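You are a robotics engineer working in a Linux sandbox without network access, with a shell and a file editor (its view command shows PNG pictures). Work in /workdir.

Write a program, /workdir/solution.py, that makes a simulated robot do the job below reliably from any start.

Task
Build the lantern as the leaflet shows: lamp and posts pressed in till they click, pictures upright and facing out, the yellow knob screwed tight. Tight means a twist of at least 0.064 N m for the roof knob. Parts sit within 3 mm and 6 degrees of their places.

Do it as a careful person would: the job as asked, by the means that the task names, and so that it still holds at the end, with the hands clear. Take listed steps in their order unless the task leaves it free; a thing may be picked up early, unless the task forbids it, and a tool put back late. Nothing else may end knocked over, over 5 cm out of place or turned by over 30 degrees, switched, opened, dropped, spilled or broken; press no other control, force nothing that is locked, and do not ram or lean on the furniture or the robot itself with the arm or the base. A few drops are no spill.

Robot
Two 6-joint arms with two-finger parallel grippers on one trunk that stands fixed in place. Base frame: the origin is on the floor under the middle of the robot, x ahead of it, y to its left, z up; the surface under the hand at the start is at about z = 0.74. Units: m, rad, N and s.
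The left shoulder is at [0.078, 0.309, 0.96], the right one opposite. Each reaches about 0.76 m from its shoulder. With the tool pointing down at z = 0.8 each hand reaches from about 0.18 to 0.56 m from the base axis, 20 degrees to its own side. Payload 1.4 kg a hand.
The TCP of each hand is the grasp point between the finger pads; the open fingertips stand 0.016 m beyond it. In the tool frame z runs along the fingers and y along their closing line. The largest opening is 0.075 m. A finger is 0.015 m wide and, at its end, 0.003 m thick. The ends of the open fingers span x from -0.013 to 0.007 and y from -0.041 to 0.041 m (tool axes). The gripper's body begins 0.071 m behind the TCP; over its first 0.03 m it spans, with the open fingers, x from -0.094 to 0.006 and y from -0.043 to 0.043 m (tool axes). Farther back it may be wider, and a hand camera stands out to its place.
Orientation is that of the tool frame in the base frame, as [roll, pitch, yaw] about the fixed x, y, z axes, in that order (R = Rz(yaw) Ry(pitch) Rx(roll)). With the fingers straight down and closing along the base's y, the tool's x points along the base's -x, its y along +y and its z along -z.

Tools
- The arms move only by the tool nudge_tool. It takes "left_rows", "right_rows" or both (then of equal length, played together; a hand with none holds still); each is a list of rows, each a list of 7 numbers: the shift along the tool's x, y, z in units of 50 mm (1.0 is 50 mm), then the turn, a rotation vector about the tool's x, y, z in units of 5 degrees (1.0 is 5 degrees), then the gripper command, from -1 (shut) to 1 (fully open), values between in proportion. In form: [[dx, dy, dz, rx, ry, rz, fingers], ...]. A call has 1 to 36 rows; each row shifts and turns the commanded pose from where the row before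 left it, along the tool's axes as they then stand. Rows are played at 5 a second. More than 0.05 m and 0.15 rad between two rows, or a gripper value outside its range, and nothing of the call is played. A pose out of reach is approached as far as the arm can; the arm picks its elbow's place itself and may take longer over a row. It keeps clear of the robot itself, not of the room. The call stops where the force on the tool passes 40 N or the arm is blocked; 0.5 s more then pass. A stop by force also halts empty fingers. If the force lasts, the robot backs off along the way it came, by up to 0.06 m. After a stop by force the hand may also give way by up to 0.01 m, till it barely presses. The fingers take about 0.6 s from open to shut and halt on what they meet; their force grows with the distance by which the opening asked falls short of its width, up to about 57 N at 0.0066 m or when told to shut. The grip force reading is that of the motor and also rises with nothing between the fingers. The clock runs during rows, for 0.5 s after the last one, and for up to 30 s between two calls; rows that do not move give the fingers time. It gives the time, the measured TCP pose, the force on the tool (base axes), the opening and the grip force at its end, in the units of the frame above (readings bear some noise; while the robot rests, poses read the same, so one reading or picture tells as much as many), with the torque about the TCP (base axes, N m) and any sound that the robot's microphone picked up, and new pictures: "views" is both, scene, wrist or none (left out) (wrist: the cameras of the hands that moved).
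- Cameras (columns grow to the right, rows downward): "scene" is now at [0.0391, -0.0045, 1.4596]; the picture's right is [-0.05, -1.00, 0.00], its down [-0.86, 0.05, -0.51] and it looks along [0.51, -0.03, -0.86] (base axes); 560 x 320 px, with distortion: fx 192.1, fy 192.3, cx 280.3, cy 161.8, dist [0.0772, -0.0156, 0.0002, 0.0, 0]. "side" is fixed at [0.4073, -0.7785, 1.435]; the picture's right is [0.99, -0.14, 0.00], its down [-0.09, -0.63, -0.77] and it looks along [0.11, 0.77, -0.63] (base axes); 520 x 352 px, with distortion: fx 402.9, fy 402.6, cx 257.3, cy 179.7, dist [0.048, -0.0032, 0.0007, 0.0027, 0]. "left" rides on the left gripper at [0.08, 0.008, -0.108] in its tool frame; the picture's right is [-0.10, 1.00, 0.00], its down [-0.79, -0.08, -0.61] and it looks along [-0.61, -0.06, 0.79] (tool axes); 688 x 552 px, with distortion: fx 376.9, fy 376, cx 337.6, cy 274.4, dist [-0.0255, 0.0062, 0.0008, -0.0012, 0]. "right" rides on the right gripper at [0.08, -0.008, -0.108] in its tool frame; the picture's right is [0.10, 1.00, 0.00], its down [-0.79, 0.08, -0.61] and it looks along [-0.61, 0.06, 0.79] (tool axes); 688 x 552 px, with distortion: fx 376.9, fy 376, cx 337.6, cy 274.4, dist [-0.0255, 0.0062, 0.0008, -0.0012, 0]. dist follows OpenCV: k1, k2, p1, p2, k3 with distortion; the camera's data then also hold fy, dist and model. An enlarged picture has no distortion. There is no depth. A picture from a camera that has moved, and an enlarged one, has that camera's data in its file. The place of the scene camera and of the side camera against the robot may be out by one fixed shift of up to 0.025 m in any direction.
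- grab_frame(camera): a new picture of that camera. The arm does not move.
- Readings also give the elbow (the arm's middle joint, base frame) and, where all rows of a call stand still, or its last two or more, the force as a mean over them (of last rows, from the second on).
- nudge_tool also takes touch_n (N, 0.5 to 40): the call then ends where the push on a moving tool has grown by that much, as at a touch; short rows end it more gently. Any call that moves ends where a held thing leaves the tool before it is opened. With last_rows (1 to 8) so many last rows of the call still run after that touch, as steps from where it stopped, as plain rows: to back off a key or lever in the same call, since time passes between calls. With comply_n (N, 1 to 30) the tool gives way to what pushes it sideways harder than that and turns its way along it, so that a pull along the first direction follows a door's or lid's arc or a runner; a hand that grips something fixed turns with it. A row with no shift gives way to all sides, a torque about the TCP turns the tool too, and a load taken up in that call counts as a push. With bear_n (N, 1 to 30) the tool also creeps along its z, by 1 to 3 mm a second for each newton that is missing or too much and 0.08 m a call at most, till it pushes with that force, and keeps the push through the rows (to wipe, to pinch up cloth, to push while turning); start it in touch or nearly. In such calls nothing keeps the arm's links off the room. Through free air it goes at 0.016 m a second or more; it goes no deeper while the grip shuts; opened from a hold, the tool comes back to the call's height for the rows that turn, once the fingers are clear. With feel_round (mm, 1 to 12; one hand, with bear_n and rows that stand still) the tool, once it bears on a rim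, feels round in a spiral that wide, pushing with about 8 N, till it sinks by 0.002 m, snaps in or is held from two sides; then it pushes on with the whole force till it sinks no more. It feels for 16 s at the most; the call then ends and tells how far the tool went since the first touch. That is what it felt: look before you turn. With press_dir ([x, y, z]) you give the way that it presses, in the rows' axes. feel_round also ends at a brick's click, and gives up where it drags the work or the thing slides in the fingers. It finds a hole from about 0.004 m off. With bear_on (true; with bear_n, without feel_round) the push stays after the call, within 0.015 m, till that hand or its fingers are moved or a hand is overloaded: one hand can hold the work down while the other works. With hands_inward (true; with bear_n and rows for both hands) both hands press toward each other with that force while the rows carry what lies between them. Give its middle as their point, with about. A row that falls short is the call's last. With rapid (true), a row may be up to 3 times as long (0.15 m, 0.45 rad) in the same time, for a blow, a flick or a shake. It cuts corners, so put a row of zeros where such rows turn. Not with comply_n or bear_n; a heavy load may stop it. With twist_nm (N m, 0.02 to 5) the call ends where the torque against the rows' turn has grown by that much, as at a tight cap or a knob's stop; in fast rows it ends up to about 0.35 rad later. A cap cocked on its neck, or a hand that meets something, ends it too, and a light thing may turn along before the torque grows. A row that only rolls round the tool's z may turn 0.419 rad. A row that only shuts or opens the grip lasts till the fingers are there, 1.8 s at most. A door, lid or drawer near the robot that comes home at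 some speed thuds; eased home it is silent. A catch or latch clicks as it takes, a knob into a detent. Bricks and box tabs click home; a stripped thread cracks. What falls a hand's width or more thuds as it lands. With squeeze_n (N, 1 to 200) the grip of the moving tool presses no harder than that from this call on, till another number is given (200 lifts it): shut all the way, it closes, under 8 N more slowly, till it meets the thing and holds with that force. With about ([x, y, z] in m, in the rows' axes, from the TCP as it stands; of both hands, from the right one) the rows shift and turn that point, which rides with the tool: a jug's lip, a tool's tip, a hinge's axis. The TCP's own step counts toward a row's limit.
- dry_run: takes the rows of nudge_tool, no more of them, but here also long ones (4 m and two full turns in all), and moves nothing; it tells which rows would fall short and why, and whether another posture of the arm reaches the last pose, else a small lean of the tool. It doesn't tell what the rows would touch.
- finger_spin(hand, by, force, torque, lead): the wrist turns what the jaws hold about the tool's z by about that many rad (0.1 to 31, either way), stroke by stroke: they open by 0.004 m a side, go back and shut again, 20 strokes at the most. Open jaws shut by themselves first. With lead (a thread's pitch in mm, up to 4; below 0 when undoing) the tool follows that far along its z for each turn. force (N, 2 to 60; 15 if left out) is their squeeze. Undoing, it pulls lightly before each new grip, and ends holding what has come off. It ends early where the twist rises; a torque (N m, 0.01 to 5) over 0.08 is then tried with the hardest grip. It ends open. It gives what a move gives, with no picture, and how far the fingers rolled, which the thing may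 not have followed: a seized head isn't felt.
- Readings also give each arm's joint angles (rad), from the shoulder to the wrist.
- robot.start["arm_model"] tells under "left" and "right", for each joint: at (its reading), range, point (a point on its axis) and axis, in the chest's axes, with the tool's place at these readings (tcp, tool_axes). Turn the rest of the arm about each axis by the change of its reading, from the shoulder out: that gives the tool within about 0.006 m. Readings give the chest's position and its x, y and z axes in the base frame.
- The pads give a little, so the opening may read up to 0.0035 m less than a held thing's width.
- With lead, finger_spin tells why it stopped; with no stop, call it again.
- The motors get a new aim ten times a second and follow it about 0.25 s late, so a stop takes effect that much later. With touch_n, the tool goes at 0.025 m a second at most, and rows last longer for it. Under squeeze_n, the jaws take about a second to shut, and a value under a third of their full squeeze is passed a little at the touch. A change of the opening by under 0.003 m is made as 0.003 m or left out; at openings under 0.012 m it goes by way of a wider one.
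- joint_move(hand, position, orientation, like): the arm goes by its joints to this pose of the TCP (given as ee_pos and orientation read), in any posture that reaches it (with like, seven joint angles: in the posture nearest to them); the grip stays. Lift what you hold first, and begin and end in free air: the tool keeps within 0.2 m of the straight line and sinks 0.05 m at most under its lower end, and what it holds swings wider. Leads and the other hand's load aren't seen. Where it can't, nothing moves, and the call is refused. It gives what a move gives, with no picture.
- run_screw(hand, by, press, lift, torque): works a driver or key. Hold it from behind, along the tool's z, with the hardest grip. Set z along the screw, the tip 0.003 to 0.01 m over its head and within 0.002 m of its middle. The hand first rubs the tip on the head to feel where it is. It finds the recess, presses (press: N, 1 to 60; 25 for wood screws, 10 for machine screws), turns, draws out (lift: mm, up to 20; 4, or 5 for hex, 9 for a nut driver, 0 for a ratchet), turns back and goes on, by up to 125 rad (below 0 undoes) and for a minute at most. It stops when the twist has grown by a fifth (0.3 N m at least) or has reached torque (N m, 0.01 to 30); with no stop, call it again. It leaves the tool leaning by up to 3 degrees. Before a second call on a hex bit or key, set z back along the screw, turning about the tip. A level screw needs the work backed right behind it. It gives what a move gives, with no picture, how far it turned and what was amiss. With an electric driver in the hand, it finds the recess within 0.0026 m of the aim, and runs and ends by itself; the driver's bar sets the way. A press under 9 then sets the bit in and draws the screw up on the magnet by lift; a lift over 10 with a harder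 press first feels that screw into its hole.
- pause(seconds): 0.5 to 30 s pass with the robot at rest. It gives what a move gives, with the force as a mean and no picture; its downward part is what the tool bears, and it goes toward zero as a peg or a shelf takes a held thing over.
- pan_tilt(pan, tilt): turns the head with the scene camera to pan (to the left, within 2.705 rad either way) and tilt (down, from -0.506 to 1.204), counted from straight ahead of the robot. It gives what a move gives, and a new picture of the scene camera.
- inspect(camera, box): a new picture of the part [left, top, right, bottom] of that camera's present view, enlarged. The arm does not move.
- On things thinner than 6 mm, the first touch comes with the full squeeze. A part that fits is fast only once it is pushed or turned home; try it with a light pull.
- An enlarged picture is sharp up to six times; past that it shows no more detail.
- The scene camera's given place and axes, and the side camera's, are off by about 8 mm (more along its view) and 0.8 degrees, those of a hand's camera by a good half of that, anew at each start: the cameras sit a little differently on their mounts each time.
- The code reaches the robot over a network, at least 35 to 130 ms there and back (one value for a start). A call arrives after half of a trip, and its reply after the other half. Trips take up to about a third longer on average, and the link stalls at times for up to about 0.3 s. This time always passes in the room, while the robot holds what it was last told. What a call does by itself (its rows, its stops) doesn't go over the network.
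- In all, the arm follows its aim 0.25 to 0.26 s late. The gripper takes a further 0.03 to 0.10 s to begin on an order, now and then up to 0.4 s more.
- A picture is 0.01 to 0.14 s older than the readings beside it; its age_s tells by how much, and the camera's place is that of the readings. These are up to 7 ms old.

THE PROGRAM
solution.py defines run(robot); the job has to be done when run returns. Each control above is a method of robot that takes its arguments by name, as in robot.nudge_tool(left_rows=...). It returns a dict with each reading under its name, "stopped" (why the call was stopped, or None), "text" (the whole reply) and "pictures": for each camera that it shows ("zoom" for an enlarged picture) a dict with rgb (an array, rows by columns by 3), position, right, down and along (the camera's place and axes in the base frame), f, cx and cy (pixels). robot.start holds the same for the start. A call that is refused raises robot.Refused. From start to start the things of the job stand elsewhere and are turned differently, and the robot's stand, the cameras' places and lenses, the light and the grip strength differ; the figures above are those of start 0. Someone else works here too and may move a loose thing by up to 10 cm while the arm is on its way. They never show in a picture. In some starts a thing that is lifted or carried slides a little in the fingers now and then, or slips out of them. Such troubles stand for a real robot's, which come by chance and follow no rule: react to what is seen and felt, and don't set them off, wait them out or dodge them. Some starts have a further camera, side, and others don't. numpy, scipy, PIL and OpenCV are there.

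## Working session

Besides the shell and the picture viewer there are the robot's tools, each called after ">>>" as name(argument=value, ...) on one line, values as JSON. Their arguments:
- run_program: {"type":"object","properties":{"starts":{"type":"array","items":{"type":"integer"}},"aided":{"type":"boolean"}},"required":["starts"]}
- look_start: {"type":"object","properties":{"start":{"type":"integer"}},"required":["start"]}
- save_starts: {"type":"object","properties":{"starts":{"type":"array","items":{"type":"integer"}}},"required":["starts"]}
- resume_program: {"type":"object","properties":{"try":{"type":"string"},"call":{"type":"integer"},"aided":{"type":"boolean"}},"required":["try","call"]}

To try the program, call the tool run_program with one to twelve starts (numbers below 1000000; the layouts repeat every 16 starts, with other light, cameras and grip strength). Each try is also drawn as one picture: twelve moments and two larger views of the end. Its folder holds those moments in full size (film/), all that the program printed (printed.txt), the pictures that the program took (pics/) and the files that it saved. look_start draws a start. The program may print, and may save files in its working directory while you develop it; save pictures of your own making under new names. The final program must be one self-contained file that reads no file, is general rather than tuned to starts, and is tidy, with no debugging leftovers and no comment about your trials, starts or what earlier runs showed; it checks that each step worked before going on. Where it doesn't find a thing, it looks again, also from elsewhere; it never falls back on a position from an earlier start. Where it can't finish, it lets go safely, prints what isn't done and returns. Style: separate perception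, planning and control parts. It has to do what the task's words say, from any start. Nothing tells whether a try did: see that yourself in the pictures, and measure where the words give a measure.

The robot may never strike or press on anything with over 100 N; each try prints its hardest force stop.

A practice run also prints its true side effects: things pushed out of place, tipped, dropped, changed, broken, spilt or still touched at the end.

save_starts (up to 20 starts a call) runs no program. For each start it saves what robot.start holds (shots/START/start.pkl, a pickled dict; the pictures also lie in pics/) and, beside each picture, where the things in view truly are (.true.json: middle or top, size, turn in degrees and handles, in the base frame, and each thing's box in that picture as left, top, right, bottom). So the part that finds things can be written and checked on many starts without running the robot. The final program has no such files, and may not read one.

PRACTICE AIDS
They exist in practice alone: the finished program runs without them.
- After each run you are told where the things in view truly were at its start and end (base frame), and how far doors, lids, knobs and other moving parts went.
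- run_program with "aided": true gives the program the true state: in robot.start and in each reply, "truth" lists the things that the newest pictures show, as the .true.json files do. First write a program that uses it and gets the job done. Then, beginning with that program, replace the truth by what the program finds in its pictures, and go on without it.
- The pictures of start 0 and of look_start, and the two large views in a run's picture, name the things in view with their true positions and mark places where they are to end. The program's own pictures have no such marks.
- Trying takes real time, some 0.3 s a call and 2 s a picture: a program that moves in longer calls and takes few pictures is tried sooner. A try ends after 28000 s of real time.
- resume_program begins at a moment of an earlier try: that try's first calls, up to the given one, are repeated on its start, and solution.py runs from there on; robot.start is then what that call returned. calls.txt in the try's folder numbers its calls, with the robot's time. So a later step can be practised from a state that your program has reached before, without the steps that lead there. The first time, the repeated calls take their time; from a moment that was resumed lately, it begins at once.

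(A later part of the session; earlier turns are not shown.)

```bash
cd /workdir && wc -l src/*.py && cat build.sh && cat src/i_task.py
```

```text
    94 src/a_geom.py
    69 src/a_kin.py
   122 src/b_shapes.py
   147 src/c_parts.py
   209 src/d_vision.py
   247 src/e_world.py
   288 src/f_eyes.py
   463 src/g_plan.py
   251 src/h_arm.py
   498 src/i_task.py
  2388 total
#!/bin/bash
# usage: build.sh final | build.sh [LAST] [RESUME file] [extra file]
cd /workdir
if [ "$1" = final ]; then cat src/*.py > solution.py; exit; fi
cat src/*.py exp/dev.py $3 > solution.py
echo "LAST=${1:-99}; RESUME='${2:+/workdir/$2}'; KEEP=True" >> solution.py
python exp/lint.py


# ---------------------------------------------------------------- the job

GENTLE, FIRM = 20, 200
TIGHT = 0.2


class Builder:
    """Carries out the leaflet's steps, checking each before the next."""

    def __init__(self, robot):
        self.robot = robot
        self.move = self.origin = None
        self.forget()

    def forget(self):
        self.world = World(self.robot.start)
        self.eyes = Eyes(self.robot, self.world)
        self.planner = Planner(self.world)
        self.arms = {hand: Arm(self.robot, self.world, hand) for hand in self.world.hands.values()}

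    # ---- getting to know the table

    def survey(self):
        """Finds the kit and learns the arms' errors from its large parts, which have to stay put meanwhile."""
        self.forget()
        world, eyes = self.world, self.eyes
        for arm in self.arms.values():
            arm.take_over(self.robot.pause(seconds=0.5))
            arm.withdraw()
        view = eyes.mount_head()
        for thing in (world.leaflet, world.roof, world.base, world.post_rack, world.panel_rack, world.stand,
                      world.lamp, world.knob):
            eyes.find(view, thing)
        eyes.map_table(view)
        marks = [thing for thing in (world.base, world.roof) if thing.known]
        if not marks:
            raise Setback('the kit is not in sight')
        for arm in self.arms.values():
            self.calibrate(arm, marks)
            if any(eyes.look('scene', [mark])[0] is False for mark in marks):
                raise Setback('a part was moved while the arms were being checked')

    def calibrate(self, arm, marks):
        """Looks at the marks with a hand's camera, from unlike postures."""
        hand, mounted = arm.hand, self.eyes.mount_wrist(arm.side)
        nearest = min(marks, key=lambda thing: norm(thing.middle - hand.chain.foot))
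        visited = []
        for margin in (60, 45, 35, 30):
            mark = nearest if len(visited) % 2 else marks[0]
            postures = self.planner.viewpoints(hand, mark.middle, margin * MM)
            if postures:
                visited.append(max(postures, key=lambda q: min([norm(q - old) for old in visited],
                                                               default=-norm(q - hand.q))))
                arm.travel(visited[-1], 0.8 * margin * MM)
                mounted = mounted or self.eyes.mount_wrist(arm.side)
                view = self.eyes.picture(arm.side)
                for thing in [mark] + [other for other in marks if other is not mark]:
                    self.eyes.measure(view, thing)
        arm.park()

    def take_stock(self):
        world = self.world
        for thing in (world.base, world.roof, world.post_rack, world.panel_rack, world.lamp, world.knob):
            if not thing.known:
                self.locate(thing)
        self.eyes.find_pictures(world.panels)
        self.planner.choose_site()

    def park(self, but=None):
        for arm in self.arms.values():
            if arm is not but:
                arm.park()

    def spot(self, thing):
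        """Checks with the head's camera that a thing is where it was, and else looks over the table for it."""
        if not thing.known or self.eyes.look('scene', [thing])[0] is False:
            self.park()
            thing.known = self.in_berth(thing) or self.eyes.find(self.eyes.picture('scene'), thing)
        return thing.known

    def in_berth(self, part):
        """Whether a lost part has fallen into a seat or slot that it was over."""
        last = part.frame()
        for holder, seats in berths(self.world, part):
            fitting = Fitting(part, holder, seats, last.T)
            if fitting.aside() < 12 * MM:
                fitting.assume(0, spread((1, 1, 5), 3))
                if self.eyes.look('scene', [part])[0]:
                    return True
                part.put(last)
        return False

    def locate(self, thing):
        if not self.spot(thing):
            self.search(thing)

    def review(self, but=None):
        """Checks on the loose things, which someone else may have moved."""
        for thing in self.world.loose:
            if thing.parent is None and thing is not but:
                self.spot(thing)

    def search(self, thing):
        """Looks with the hands' cameras, first where the head's camera doesn't see bare table."""
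        world, eyes = self.world, self.eyes
        reach = np.min([np.linalg.norm((SPOTS - hand.chain.foot)[..., :2], axis=2) for hand in self.arms], axis=0)
        free = np.all([reach < 0.62, eyes.inset(SPOTS) > 0.01, (np.indices(reach.shape) % 2).all(0)]
                      + [flat_distance(SPOTS, other) > 0.01 for other in world.known()], axis=0)
        spots, chance = SPOTS[free] + EZ * 15 * MM, np.where(eyes.wooden(eyes.picture('scene')), 0.03, 1.0)[free]
        nearness = np.exp(-((spots[:, None] - spots) ** 2).sum(-1) / 0.08 ** 2)
        for _ in range(8):
            focus = (nearness @ chance).argmax()
            hand = self.planner.nearest_hand(spots[focus])
            mount = world.cameras[hand.side].local
            sights = [(q, eyes.in_sight(hand.side, hand.forward(q) @ mount, spots, 15 * MM)[1])
                      for q in self.planner.viewpoints(hand, spots[focus], 25 * MM)]
            if sights:
                q, seen = max(sights, key=lambda sight: (chance * nearness[focus] ** 0.3)[sight[1]].sum())
                self.park(but=self.arms[hand])
                self.arms[hand].open(WIDEST)
                self.arms[hand].travel(q, 20 * MM)
                if eyes.find(eyes.picture(hand.side), thing):
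                    return self.park()
                chance[seen] *= 0.1
            chance *= 1 - 0.5 * nearness[focus]
        raise Setback('the %s is nowhere to be seen' % thing.kind.name)

    def study_peg(self, lamp):
        """Looks at the loose lamp's square peg, as its round body doesn't tell how that is turned."""
        arm = self.arms[self.planner.nearest_hand(lamp.middle)]
        self.park(but=arm)
        for _ in range(2):
            if (q := self.planner.peg_view(arm.hand, lamp)) is None:
                return
            arm.open(WIDEST)
            arm.travel(q)
            lamp.loosen(spread(0, (0, 0, 30)), lamp.T)
            self.confirm(arm, lamp)
            if not self.eyes.reverse_lamp(arm.side, lamp):
                return

    def confirm(self, arm, thing):
        """Measures a thing from close by; if it isn't there, the plan for it has to be made anew."""
        if self.sight(arm.side, [thing])[0] is False and not thing.fitted:
            thing.known = thing.parent is None and self.eyes.find(self.eyes.picture(arm.side), thing)
            raise Setback('the %s is not where it was' % thing.kind.name)

    # ---- handling parts

    def reach_for(self, thing, move):
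        """Brings the open fingers round a part, aiming by close looks at it; returns the arm."""
        arm, grasp = self.arms[move.hand], move.grasp
        relative = inv(footing(thing.T)) @ grasp.tool
        self.park(but=arm)
        arm.open(grasp.width + grasp.gape)
        arm.travel(arm.posture(raised(grasp.tool, APPROACH)))
        arm.part = thing
        self.confirm(arm, thing)
        arm.settle(raised(footing(thing.T) @ relative, APPROACH - 10 * MM), 2.5 * MM)
        arm.line(raised(footing(thing.T) @ relative, 10 * MM), pace=0.3)
        arm.settle(footing(thing.T) @ relative, 1.3 * MM)
        self.eyes.look(arm.side, [thing])
        arm.settle(footing(thing.T) @ relative, 1.3 * MM)
        return arm

    def pick(self, thing, move):
        """Takes hold of a part; returns the arm."""
        arm = self.reach_for(thing, move)
        self.move, self.origin = move, thing.T
        if not -min(5, move.grasp.width / 2) < arm.close(GENTLE, FIRM) - move.grasp.width < 4:
            arm.open(max(move.grasp.width, arm.hand.width / MM) + move.grasp.gape)
            thing.known = thing.fitted
            raise Setback('the grip on the %s failed' % thing.kind.name)
        thing.attach(arm.hand)
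        thing.local = squared_up(thing.kind, thing.local)
        thing.loosen(spread((0.4, 1, 0.4), (2, 1, 2)), arm.hand.T)
        return arm

    def let_go(self, arm, part, gape):
        """Opens and lifts the hand; returns what was set down."""
        arm.relax()
        arm.open(arm.hand.width / MM + gape)
        lowest = self.world.release(part)
        arm.rise(APPROACH)
        return lowest

    def sight(self, camera, things):
        """Measures things; one that is not just where it is expected is looked for round about."""
        seen = self.eyes.look(camera, things)
        for k, thing in enumerate(things):
            if seen[k] is False and (not thing.fitted or thing.parent in self.arms):
                thing.loosen(spread(4, 4), pose(thing.middle))
                seen[k] = self.eyes.look(camera, [thing], 20 * MM)[0]
        return seen

    def check_hold(self, arm, part, *others):
        """Measures how a part sits in the fingers, and other things with it."""
        if not arm.holds():
            raise Setback('the %s slipped out of the fingers' % part.kind.name)
        part.loosen(spread(0.1, 0.3), arm.hand.T)
        return self.sight(arm.side, [part, *others])

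    def put_down(self, arm, part, goal):
        """Sets a held part on the table, or the base that hangs from it."""
        arm.travel(arm.posture(raised(setting(part.kind, goal, part.local), 25 * MM)))
        self.check_hold(arm, part)
        tool = setting(part.kind, goal, part.local)
        arm.settle(raised(tool, 8 * MM), 3 * MM)
        arm.sink((arm.hand.T - tool)[2, 3] + 2 * MM)
        resting = self.let_go(arm, part, 14)
        resting.loosen(spread(2, 10 if resting is part else 4), pose(resting.middle))
        resting.rest()
        resting.known = self.eyes.look(arm.side, [resting])[0] is not False

    def fetch(self, part, goals, rise=0.0):
        """Picks a part up so that it can go to one of goals(), turning it on the table first if need be.

        A part that lay on its side and is still held after a setback is laid back and taken anew.
        """
        for _ in range(4):
            fresh = part.parent not in self.arms
            if fresh:
                if part.parent is None or not part.known:
                    self.review(but=part)
                    self.locate(part)
                if part.kind is LAMP and part.parent is None:
                    self.study_peg(part)
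                self.pick(part, self.planner.next_move(part, goals(), rise)).rise(APPROACH)
            arm = self.arms[part.parent]
            self.check_hold(arm, part)
            if not self.move.final:
                self.put_down(arm, part, self.move.goal)
            elif not fresh and not is_upright(self.origin):
                self.put_down(arm, part, self.origin)
            else:
                onward = self.planner.onward(part, goals(), rise, self.move.grasp.width)
                return arm, (onward if np.isfinite(onward.cost) else self.move).goal
        raise Setback('the %s does not come to hand' % part.kind.name)

    def shift(self, part, way):
        """Brings a loose part to a free spot, where it rests in the given way."""
        arm, goal = self.fetch(part, lambda: self.planner.resting_places(part, way))
        self.put_down(arm, part, goal)

    # ---- fitting parts

    def watch(self, arm, fitting):
        """Measures a held part against its seat."""
        part, target = fitting.part, fitting.target
        guides = [post for post in self.world.posts
                  if part.kind is PANEL and norm((post.local - fitting.seat)[:3, 3]) < 1.2 * CORNER * MM]
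        if not any(self.check_hold(arm, part, target, *guides)[1:]) and self.sight('scene', [target, part])[0] is False:
            raise Setback('the %s is not where it was' % target.kind.name)

    def watch_after_touch(self, arm, fitting):
        self.world.jostle(0.5, 1)
        fitting.part.loosen(spread(0.3, 1), arm.hand.T)
        self.watch(arm, fitting)

    def insert(self, arm, fitting):
        """Lines a held part up over its seat and starts it in."""
        arm.travel(arm.posture(fitting.tool(fitting.entry + HOVER)))
        for _ in range(4):
            self.watch(arm, fitting)
            for _ in range(5):
                arm.settle(fitting.tool(fitting.entry + 3 * MM), 0.7 * MM, fitting.foot())
                self.watch(arm, fitting)
                if fitting.aside() < 1.0 * MM:
                    break
            arm.sink(fitting.height() - fitting.entry + 4 * MM)
            touch = arm.hand.T
            for force in (3, 5):
                if fitting.height() > fitting.entry - 6 * MM:
                    arm.push(force, fitting.foot())
            self.watch_after_touch(arm, fitting)
            if not fitting.entered() and fitting.aside() < 1.8 * MM:
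                arm.wiggle(raised(touch, -3 * MM), fitting.foot())
                self.watch_after_touch(arm, fitting)
            if fitting.entered():
                return
            arm.relax()
            arm.rise(10 * MM)
        raise Setback('the %s does not go in' % fitting.part.kind.name)

    def start_in(self, part):
        """Brings a part to a vacant seat of the lantern and starts it in, unless it stands in one already."""
        target, seats = berths(self.world, part)[0]
        if not part.known:
            self.locate(part)
        fitting = Fitting(part, target, seats, part.T)
        if not fitting.entered():
            self.locate(self.world.base)
            arm, goal = self.fetch(part, lambda: [target.T @ seat for seat in seats], fitting.entry)
            fitting, part.clicked = Fitting(part, target, seats, goal), False
            self.insert(arm, fitting)
        return fitting

    def hold_from_above(self, fitting):
        """Returns an arm that holds a started part so that it can push it home."""
        part = fitting.part
        if part.parent in self.arms and tilt_of(part.local) < 145 * DEG:
            self.leave(fitting)
        return self.arms.get(part.parent) or self.pick(part, self.planner.next_move(part, [part.T]))

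    def leave(self, fitting):
        """Lets go of a part in its seat and measures where it has stayed."""
        part, height = fitting.part, fitting.height()
        arm = self.arms[part.parent]
        self.let_go(arm, part, 12)
        fitting.assume(height, spread((0.7, 0.7, 1.5), 1.5))
        self.world.jostle(1, 1)
        part.known = any(self.sight(camera, [fitting.target, part])[1] for camera in (arm.side, 'scene'))
        if not (part.clicked or fitting.entered()):
            raise Setback('the %s has not stayed in its seat' % part.kind.name)

    def press(self, arm, part):
        """Presses a held part ever harder till it clicks."""
        for force in (6, 12, 17, 22, 26, 30, 34):
            if not part.clicked:
                arm.push(force, apply(part.local, part.kind.feet.mean(0)))

    def plug(self, part):
        """Presses the lamp or a post into a hole of the base."""
        fitting = self.start_in(part)
        arm = self.hold_from_above(fitting)
        with suppress(Setback):
            self.press(arm, part)
        if not part.clicked:
            self.world.mishaps.append(arm.hand.T)
        self.leave(fitting)
        if not (part.clicked or fitting.seated(0.4 * MM)):
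            raise Setback('the %s has not clicked' % part.kind.name)
        fitting.assume(0, spread(0.25, 0.4))
        part.known = part.clicked = part.fitted = True

    def slide_in(self, part):
        """Lowers a panel down its grooves, or the roof over the posts."""
        fitting = self.start_in(part)
        if part.parent in self.arms or not fitting.seated(2 * MM):
            arm = self.hold_from_above(fitting)
            for _ in range(6):
                if fitting.height() > 8 * MM:
                    arm.line(fitting.tool(max(fitting.height() - 45 * MM, 0)), pace=0.15, free=False)
                    self.watch(arm, fitting)
            for force in (3, 5):
                arm.push(force, fitting.foot())
            self.leave(fitting)
        if not fitting.seated(2 * MM):
            raise Setback('the %s is not all the way down' % part.kind.name)
        part.fitted = True

    def screw(self, fitting):
        """Turns the knob down its stud, stroke by stroke, till it is seated and resists a firm twist."""
        knob = fitting.part
        arm = self.reach_for(knob, self.planner.next_move(knob, [knob.T]))
        yaws, home = self.planner.stroke(arm.hand, knob), yaw_of(arm.hand.T)
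        heights = []
        while not knob.fitted:
            self.swing(arm, knob, yaws, yaws[0])
            fitting.assume(fitting.height(), spread((0.2, 0.2, 1), 0.3))
            self.world.jostle(0.5, 1)
            knob.known = self.sight(arm.side, [fitting.target, knob])[1] is not False
            heights.append(fitting.height())
            if not knob.known or len(heights) > 4 and heights[-1] > heights[-5] - 0.4 * MM:
                raise Setback('the knob does not go down')
            arm.settle(on_knob(knob, yaws[0]), 1.5 * MM, np.zeros(3))
            arm.close(15)
            if arm.turn([on_knob(knob, yaw) for yaw in yaws[1:]]):
                self.world.jostle(3, 5)
                if fitting.seated(1.8 * MM):
                    arm.close(FIRM)
                    knob.fitted = any(min(arm.wring(TIGHT), arm.wring(TIGHT)) > 0.7 * TIGHT for _ in range(6))
            arm.relax()
        self.swing(arm, knob, yaws, home)
        arm.rise(APPROACH)

    def swing(self, arm, knob, yaws, yaw):
        """Takes the open fingers round the knob to another heading of the stroke."""
        arm.open(KNOB.width + 20)
        now = np.mean(yaws) + wrap(yaw_of(arm.hand.T) - np.mean(yaws))
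        headings = np.linspace(now, yaw, int(abs(yaw - now) / 0.12) + 2)
        arm.glide([arm.posture(raised(on_knob(knob, heading), 3 * MM)) for heading in headings])

    # ---- the leaflet's steps

    def fit_lamp(self):
        if not self.world.lamp.fitted:
            self.plug(self.world.lamp)

    def clear_site(self):
        self.review()
        for part in (self.world.roof, self.world.knob):
            if part.parent in self.arms:
                self.put_down(self.arms[part.parent], part, self.move.goal)
            elif part.known and flat_distance(self.planner.site[:3, 3], part) < SITE_RADIUS:
                self.shift(part, way_of(part))

    def lift_base(self):
        base, lamp = self.world.base, self.world.lamp
        self.fit_lamp()
        self.clear_site()
        self.locate(base)
        goals = [self.planner.site @ spin @ lamp.local for spin in BASE.spins]
        arm = self.pick(lamp, self.planner.next_move(lamp, goals))
        self.press(arm, lamp)
        base.attach(lamp)
        base.loosen(spread(1.5, 2), base.T)
        arm.rise(25 * MM)

    def carry_base(self):
        """Lifts the base by its lamp, which tries the lamp's hold, and sets it where both arms reach over it."""
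        base, lamp = self.world.base, self.world.lamp
        astray = min(distance_between(base.T, self.planner.site @ spin) for spin in BASE.spins)
        if base.parent is None and astray > 20 * MM:
            self.lift_base()
        if base.parent is lamp:
            arm = self.arms[lamp.parent]
            if self.check_hold(arm, lamp, base)[1] is False or not lamp.clicked:
                base.attach(None)
                base.known = lamp.fitted = lamp.clicked = False
                raise Setback('the lamp came out of the base')
            self.put_down(arm, lamp, self.move.goal)
        self.fit_lamp()
        self.clear_site()

    def fit_post(self):
        self.plug(next(post for post in self.world.posts if not post.fitted))

    def fit_panel(self):
        waiting = [panel for panel in self.world.panels if not panel.fitted]
        self.slide_in(min(waiting, key=lambda panel: (panel.parent is self.world.panel_rack, panel.middle[0])))

    def fit_roof(self):
        self.slide_in(self.world.roof)

    def fit_knob(self):
        knob = self.world.knob
        if not knob.known:
            self.locate(knob)
        if not is_upright(knob.T) or knob.parent in self.arms and tilt_of(knob.local) < 160 * DEG:
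            self.shift(knob, np.eye(4))
        fitting = self.start_in(knob)
        if knob.parent in self.arms:
            self.leave(fitting)
        self.screw(fitting)

    def steps(self):
        return ([('looking over the table', self.survey), ('finding the parts', self.take_stock),
                 ('the lamp', self.fit_lamp), ('the base', self.carry_base)]
                + [('post %d' % k, self.fit_post) for k in (1, 2, 3, 4)]
                + [('panel %d' % k, self.fit_panel) for k in (1, 2, 3, 4)]
                + [('the roof', self.fit_roof), ('the knob', self.fit_knob)])

    # ---- when things go wrong

    def recover(self):
        """Takes the strain off the arms, notes what they have lost and lifts them clear."""
        for hand, arm in self.arms.items():
            part = self.world.held_by(hand)
            if part or self.world.cameras and not arm.parked():
                arm.take_over(self.robot.pause(seconds=1.0))
                self.world.mishaps.append(hand.T)
                if part and not arm.holds():
                    self.world.release(part).known, part = False, None
                if not part and arm.grip == -1:
                    arm.open(hand.width / MM + 12)
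                if not (part and part.clicked) and hand.T[2, 3] < TABLE + 0.21:
                    arm.rise(APPROACH)

    def attempt(self, step, tries=8):
        for count in range(tries):
            try:
                if count:
                    self.recover()
                step()
                return True
            except (Setback, self.robot.Refused) as trouble:
                print('Setback:', trouble)
        return False

    def stand_clear(self):
        """Puts back whatever is still held and parks both arms."""
        for hand, arm in self.arms.items():
            if part := self.world.held_by(hand):
                self.put_down(arm, part, self.origin)
        self.park()


def run(robot):
    builder = Builder(robot)
    left = builder.steps()
    while left and builder.attempt(left[0][1]):
        left.pop(0)
    if not builder.attempt(builder.stand_clear):
        left.append(('taking the hands clear', None))
    print('Not done: %s.' % ', '.join(name for name, _ in left) if left else 'The lantern is built.')
```

```bash
cd /workdir && cat src/f_eyes.py
```

```text
# ---------------------------------------------------------------- perception: finding and measuring things

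class Sighting:
    """A fit as a measurement of a thing's frame in a camera, for the Kalman filter."""

    def __init__(self, fit, shape):
        self.fit = fit
        middle = apply(fit.pose, shape.middle)
        ray = pose(middle, rot(unit(cross(EZ, middle)) * np.arccos(unit(middle)[2])))
        far = norm(middle) / MM
        floor = adjoint(inv(fit.pose) @ ray) * spread(0.05 + np.array([3e-4, 3e-4, 1.2e-3]) * far, 0.12)
        values, vectors = np.linalg.eigh(fit.information)
        firm = values > 1e-9 * values.max()
        self.rows = (vectors * np.sqrt(abs(values))).T[firm]
        self.rest = -(vectors.T @ fit.slope)[firm] / np.sqrt(values[firm])
        self.noise = np.eye(firm.sum()) + self.rows @ floor @ floor.T @ self.rows.T

    def terms(self, frame):
        return self.rows @ frame.J, self.rest - self.rows @ twist(inv(self.fit.pose) @ frame.T), self.noise


class Eyes:
    """Takes pictures and brings what they show into the world's belief."""

    def __init__(self, robot, world):
        self.robot, self.world, self.belief = robot, world, world.belief
        self.lenses = {}
        self.table = None

    def picture(self, camera):
        self.lenses[camera] = View(camera, self.robot.grab_frame(camera=camera)['pictures'][camera])
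        return self.lenses[camera]

    def close_up(self, camera, points, margin):
        """An enlarged picture of these points, or None if they are out of sight."""
        lens = self.lenses[camera]
        local = apply(inv(self.world.cameras[camera].T), points)
        local = np.vstack([local - (margin, margin, 0), local + (margin, margin, 0)])
        pixels = lens.project(local)
        if local[:, 2].min() < 0.01 or not lens.holds(pixels).any():
            return None
        low, high = np.clip(pixels.min(0), 0, lens.size), np.clip(pixels.max(0), 0, lens.size)
        finest = max(1 / 6, lens.f / local[:, 2].mean() / 7000)
        size = lens.size * np.clip(((high - low) / lens.size).max(), finest, 1)
        corner = np.clip((low + high - size) / 2, 0, lens.size - size)
        if size[0] > 0.85 * lens.size[0]:
            return self.picture(camera)
        box = np.r_[corner, corner + size].astype(int).tolist()
        return View(camera, self.robot.inspect(camera=camera, box=box)['pictures']['zoom'])

    def look(self, camera, things, margin=8 * MM):
        """Measures these things in one enlarged picture; tells for each whether it was seen."""
        corners = np.vstack([apply(thing.T, thing.kind.bulk.corners) for thing in things])
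        view = self.close_up(camera, corners, margin)
        return [view and self.measure(view, thing) for thing in things]

    def covers(self, view, thing):
        """What may hide a thing: shapes, their poses in the camera and a margin."""
        back = inv(self.world.cameras[view.camera].T)
        covers = [(other.kind.shape, back @ other.T, 0.5 * MM) for other in self.world.known() if other is not thing]
        for side, hand in self.world.hands.items():
            own = side == view.camera
            covers += [(shape, back @ T, (1.2 if own else 4) * MM)
                       for shape, T in hand.pieces(hand.q)[:2 if own else None]]
        return covers

    def fit(self, view, shape, guess, covariance, covers):
        """The best fit near a guess, searching as far as its covariance allows."""
        middle = apply(guess, shape.middle)
        scale = view.f / max(middle[2], 0.05)
        lever = adjoint(pose(-middle) @ guess)[:2]
        doubt = 3 * np.sqrt(np.linalg.eigvalsh(lever @ covariance @ lever.T).max())
        swing = 2 * shape.radius * np.sqrt(min(covariance[3, 3], covariance[4, 4]) + 1e-4)
        loose = covariance + np.diag(spread(1, 1) ** 2)
        covers = [cover for cover in covers if in_line(shape, guess, *cover[:2], doubt + swing)]
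        starts = [guess]
        if doubt > 3 * MM:
            starts.insert(0, slide(view, shape, [guess], min(doubt * scale, 220), covers)[1])
        reach = np.clip((min(doubt, 3 * MM) + min(swing, 3 * MM)) * scale, 4, 28)
        refine = partial(Fit, view, shape, guess, loose, covers=covers)
        fits = [refine(reach, start=start) for start in starts]
        fits += [refine(min(reach, 9), start=fit.pose) for fit in fits if fit.share < 0.9]
        if max(fit.share for fit in fits) < 0.75:
            scatter = np.random.default_rng(0).multivariate_normal(np.zeros(6), covariance, 16)
            fits += [refine(5, start=guess @ untwist(step * k / 10)) for k, step in enumerate(scatter)]
        best = max(fits, key=lambda fit: fit.score)
        starts = [pose(unit(best.pose[:3, 3]) * step * MM) @ best.pose for step in (-2.5, 2.5)]
        if covariance[5, 5] > (20 * DEG) ** 2:
            starts += [best.pose @ turn(EZ * roll * DEG) for roll in range(-45, 45, 9)]
        fits = [refine(4.5, start=start) for start in starts]
        return max(fits + [best], key=lambda fit: fit.score + 3 * (fit is best))

    def take(self, sighting, frame, gate=45):
        """Puts a sighting of frame() into the belief unless it contradicts it."""
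        H, residual, noise = sighting.terms(frame())
        if self.belief.surprise(H, residual, noise) > gate:
            return False
        for blur in (400, 20):
            if residual @ np.linalg.solve(noise, residual) > 10 * blur:
                self.belief.update(H, residual, noise * blur)
                H, residual, noise = sighting.terms(frame())
        self.belief.update(H, residual, noise)
        return True

    def measure(self, view, thing, share=0.55):
        """Refines a thing's place from a picture; False if it is not there, None if that can't be told."""
        camera, shape = self.world.cameras[view.camera], thing.kind.shape
        seen = thing.frame(camera)
        corners = apply(seen.T, shape.corners)
        if corners[:, 2].min() < 0.01 or view.holds(view.project(corners)).mean() < 0.3:
            return None
        fit = self.fit(view, shape, seen.T, self.belief.covariance(seen), self.covers(view, thing))
        if fit.share < share or fit.count < 25:
            return None if fit.match.outline.sum() < 0.5 * shape.visible_edges(seen.T)[1].sum() else False
        sighting = Sighting(fit, shape)
        if self.take(sighting, lambda: thing.frame(camera)):
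            return True
        if fit.share < 0.8:
            return False
        thing.loosen(spread(2, 2), pose(thing.middle))
        return self.take(sighting, lambda: thing.frame(camera))

    def mount_head(self):
        """Turns the head to the table and finds the table's outline; returns the picture."""
        view = self.lenses['scene'] = View('scene', self.robot.pan_tilt(pan=0.0, tilt=1.0)['pictures']['scene'])
        if 'scene' not in self.world.cameras:
            self.world.cameras['scene'] = Body(self.belief, view.pose, spread(16, 0.8))
        wood = cv2.morphologyEx(self.wooden(view).astype(np.uint8), cv2.MORPH_OPEN, np.ones((5, 5)))
        self.table = ConvexHull(SPOTS[wood > 0][:, :2]).equations
        return view

    def inset(self, spots):
        """How far within the table's edge these spots are."""
        return -(spots[..., :2] @ self.table[:, :2].T + self.table[:, 2]).max(-1)

    def wooden(self, view):
        """Which of the spots show bare wood to the head camera."""
        pixels = view.project(apply(inv(self.world.cameras['scene'].T), SPOTS))
        return view.holds(pixels) & (likeness(view.colours(pixels), 'wood') > 0.4)

    def mount_wrist(self, side):
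        """Finds how a camera sits on its hand from the outline of the open fingers."""
        hand, view = self.world.hands[side], self.picture(side)
        if side not in self.world.cameras:
            self.world.cameras[side] = Body(self.belief, inv(hand.chain.forward(hand.q)) @ view.pose,
                                            spread(4.5, 0.4), hand)
        camera, shape = self.world.cameras[side], fingers(round(hand.width / MM))
        seen = camera.frame(hand).inverse()
        fit = self.fit(view, shape, seen.T, self.belief.covariance(seen), [(PALM, seen.T, 6 * MM)])
        return fit.share > 0.7 and self.take(Sighting(fit, shape), lambda: camera.frame(hand).inverse())

    def patches(self, view, kind, covers):
        """Spots on the table that show a kind's paint and belong to nothing else."""
        cell = 3 * MM
        x, y = np.mgrid[0.15:0.85:cell, -0.66:0.66:cell]
        spots = np.dstack([x, y, np.full(x.shape, TABLE + apply(kind.rests[0], kind.shape.middle)[2])])
        local = apply(inv(self.world.cameras[view.camera].T), spots)
        pixels = view.project(local)
        paint = np.max([likeness(view.colours(pixels), paint) for paint in kind.paints], axis=0) * view.holds(pixels)
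        painted = paint > 0.3
        for shape, T, grow in covers:
            painted[painted] = ~shape.hides(T, 1.5 * local[painted], grow + 2 * MM)
        narrow, wide = (cv2.GaussianBlur((paint * painted).astype(np.float32), (0, 0), size * kind.shape.radius / cell)
                        for size in (0.35, 0.9))
        score = (narrow - wide) * (self.inset(spots) > 0.015)
        found = []
        while len(found) < 6 and score.max() > 0.03:
            peak = np.unravel_index(score.argmax(), score.shape)
            found.append(spots[peak])
            score[np.hypot(x - x[peak], y - y[peak]) < 1.2 * kind.shape.radius] = 0
        return found

    def guesses(self, view, kind, way, spot, step):
        """Poses in the camera, at all turns, of a thing that rests in some way with its middle in line with a spot."""
        eye = self.world.cameras[view.camera].T
        ray = spot - eye[:3, 3]
        middle = spot + ray * (TABLE + apply(way, kind.shape.middle)[2] - spot[2]) / ray[2]
        return [inv(eye) @ pose([*middle[:2], TABLE]) @ turn(EZ * yaw * DEG) @ way
                for yaw in np.arange(0, 360 / (1 if tilt_of(way) > 0.2 else kind.sides), step)
                if kind is not LEAFLET or np.cos(yaw * DEG) > 0.5]

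    def candidates(self, view, kind, covers):
        """Rough poses in the camera at which a kind's outline shows, the likeliest first."""
        rough, step = [], 10 if kind.shape.radius > 0.05 else 30
        for spot in self.patches(view, kind, covers):
            guesses = [guess for way in kind.rests for guess in self.guesses(view, kind, way, spot, step)]
            reach = (0.8 * kind.shape.radius + 3 * MM) * view.f / guesses[0][2, 3]
            rough.append(slide(view, kind.shape, guesses, reach, covers))
        return [T for _, T in sorted(rough, key=lambda item: -item[0])]

    def find(self, view, thing):
        """Searches a picture for a thing that rests anywhere on the table."""
        riders = [(other.kind, inv(thing.T) @ other.T) for other in self.world.things
                  if other.known and other.rides_on(thing)]
        kind, thing.known = laden(thing.kind, riders, yaw_of(thing.T)) if riders else thing.kind, False
        camera, shape = self.world.cameras[view.camera], kind.shape
        covers = self.covers(view, thing)
        fits = []
        for T in self.candidates(view, kind, covers)[:3]:
            spot = apply(camera.T @ T, shape.middle)
            close = self.close_up(view.camera, apply(camera.T @ T, shape.corners), 15 * MM + 0.15 * shape.radius)
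            if close is not None:
                fits.append(self.best_rest(close, kind, spot, covers))
                if fits[-1].merit > 0.7:
                    break
        fit = max(fits, key=lambda fit: fit.merit, default=None)
        if fit is None or fit.merit < 0.58:
            return False
        before = thing.T
        thing.put(camera.frame() @ fit.pose)
        thing.loosen(spread(30, 15), pose(thing.middle))
        self.take(Sighting(fit, shape), lambda: thing.frame(camera))
        thing.rest()
        if tilt_of(thing.T) < 0.2:
            turned = yaw_of(thing.T) - yaw_of(before)
            thing.put(thing.frame() @ turn(EZ * (wrap(turned, 2 * np.pi / kind.sides) - turned)))
        elif kind is LAMP:
            self.reverse_lamp(view.camera, thing)
        thing.known = True
        return True

    def best_rest(self, view, kind, spot, covers):
        """The best fit among the ways a thing can rest at a spot; in doubt, the first of them is the likeliest."""
        fits = [self.best_turn(view, kind, way, spot, covers) for way in kind.rests]
        return max(fits, key=lambda fit: fit.merit + 0.05 * (fit is fits[0]))

    def best_turn(self, view, kind, way, spot, covers):
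        camera, shape = self.world.cameras[view.camera], kind.shape
        guesses = self.guesses(view, kind, way, spot, 6 if shape.radius > 0.05 else 15)
        scale = view.f / guesses[0][2, 3]
        covers = [cover for cover in covers if in_line(shape, guesses[0], *cover[:2], 0.03)]
        for reach in (10 * MM + (0.45 if kind.rests[1:] else 0.15) * shape.radius, 4 * MM):
            scores, guesses = zip(*[slide(view, shape, [guess], reach * scale, covers) for guess in guesses])
        fits = []
        for T in np.array(guesses)[np.argsort(scores)[-4:]]:
            seen = camera.frame().inverse() @ (camera.T @ T)
            level = adjoint(inv(camera.T @ T) @ pose(spot)) * spread((4, 4, 2), (2, 2, 8))
            covariance = self.belief.covariance(seen) + level @ level.T + np.diag(spread(0, (0, 0, 10)) ** 2)
            fit = Fit(view, shape, T, covariance, np.clip(0.12 * shape.radius * scale, 5, 14), covers)
            fits.append(Fit(view, shape, T, covariance, 5, covers, fit.pose))
        return max(fits, key=lambda fit: fit.merit)

    def find_pictures(self, panels):
        """Turns each panel's frame so that its y points out of the face that bears the picture."""
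        view = self.close_up('scene', [panel.middle for panel in panels], 70 * MM)
        face = np.array([(x, 0, z) for x in range(-26, 27, 2) for z in range(24, 80, 2)]) * MM
        for panel in panels:
            seen = panel.frame(self.world.cameras['scene']).T
            colours = view.colours(view.project(apply(seen, face)))
            printed = np.mean(abs(colours / np.median(colours + 1, axis=0) - 1).max(1) > 0.2) > 0.1
            if printed != (inv(seen)[1, 3] > 0):
                panel.put(panel.frame(panel.parent) @ QUARTERS[2], panel.parent)

    def reverse_lamp(self, camera, lamp):
        """Turns a lying lamp's frame end for end if the black peg shows at its other end; tells whether it did."""
        view = abs(lamp.T[2, 2]) < 0.2 and self.close_up(camera, [lamp.middle], 45 * MM)
        if not view:
            return False
        body, peg = LAMP.shape.solids[:2]
        flip = pose(2 * body.middle) @ turn(EY * np.pi)
        seen, blackness = lamp.frame(self.world.cameras[camera]).T, []
        for T in (seen, seen @ flip):
            points = apply(T, 0.8 * Shape([peg]).skin(2 * MM) + 0.2 * peg.middle)
            for shape, place, grow in self.covers(view, lamp) + [(Shape([body]), T, 0.5 * MM)]:
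                points = points[~shape.hides(place, points, grow) & view.holds(view.project(points))]
            blackness.append(len(points) and np.sum(likeness(view.colours(view.project(points)), 'black') - 0.6))
        if blackness[1] > blackness[0]:
            lamp.put(lamp.frame() @ flip)
        return blackness[1] > blackness[0]

    def in_sight(self, camera, T, points, margin):
        """Which points a camera at T has in its picture, and which of them no thing hides."""
        local, lens = apply(inv(T), points), self.lenses[camera]
        inside = lens.holds(lens.project(local), 10)
        if camera != 'scene':
            inside &= local[:, 1] < -0.15 * local[:, 2]
        clear = inside.copy()
        for thing in self.world.known():
            clear[clear] = ~thing.kind.bulk.hides(inv(T) @ thing.T, local[clear], margin)
        return inside, clear

    def map_table(self, view):
        """Notes for each spot how far it is from the table's edge and from anything foreign."""
        inside, clear = self.in_sight('scene', self.world.cameras['scene'].T, SPOTS.reshape(-1, 3), 12 * MM)
        table = (inside & (self.wooden(view).ravel() | ~clear)).reshape(SPOTS.shape[:2]).astype(np.uint8)
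        self.world.elbow_room = cv2.distanceTransform(cv2.medianBlur(table, 3), cv2.DIST_L2, 5) * 0.01
```

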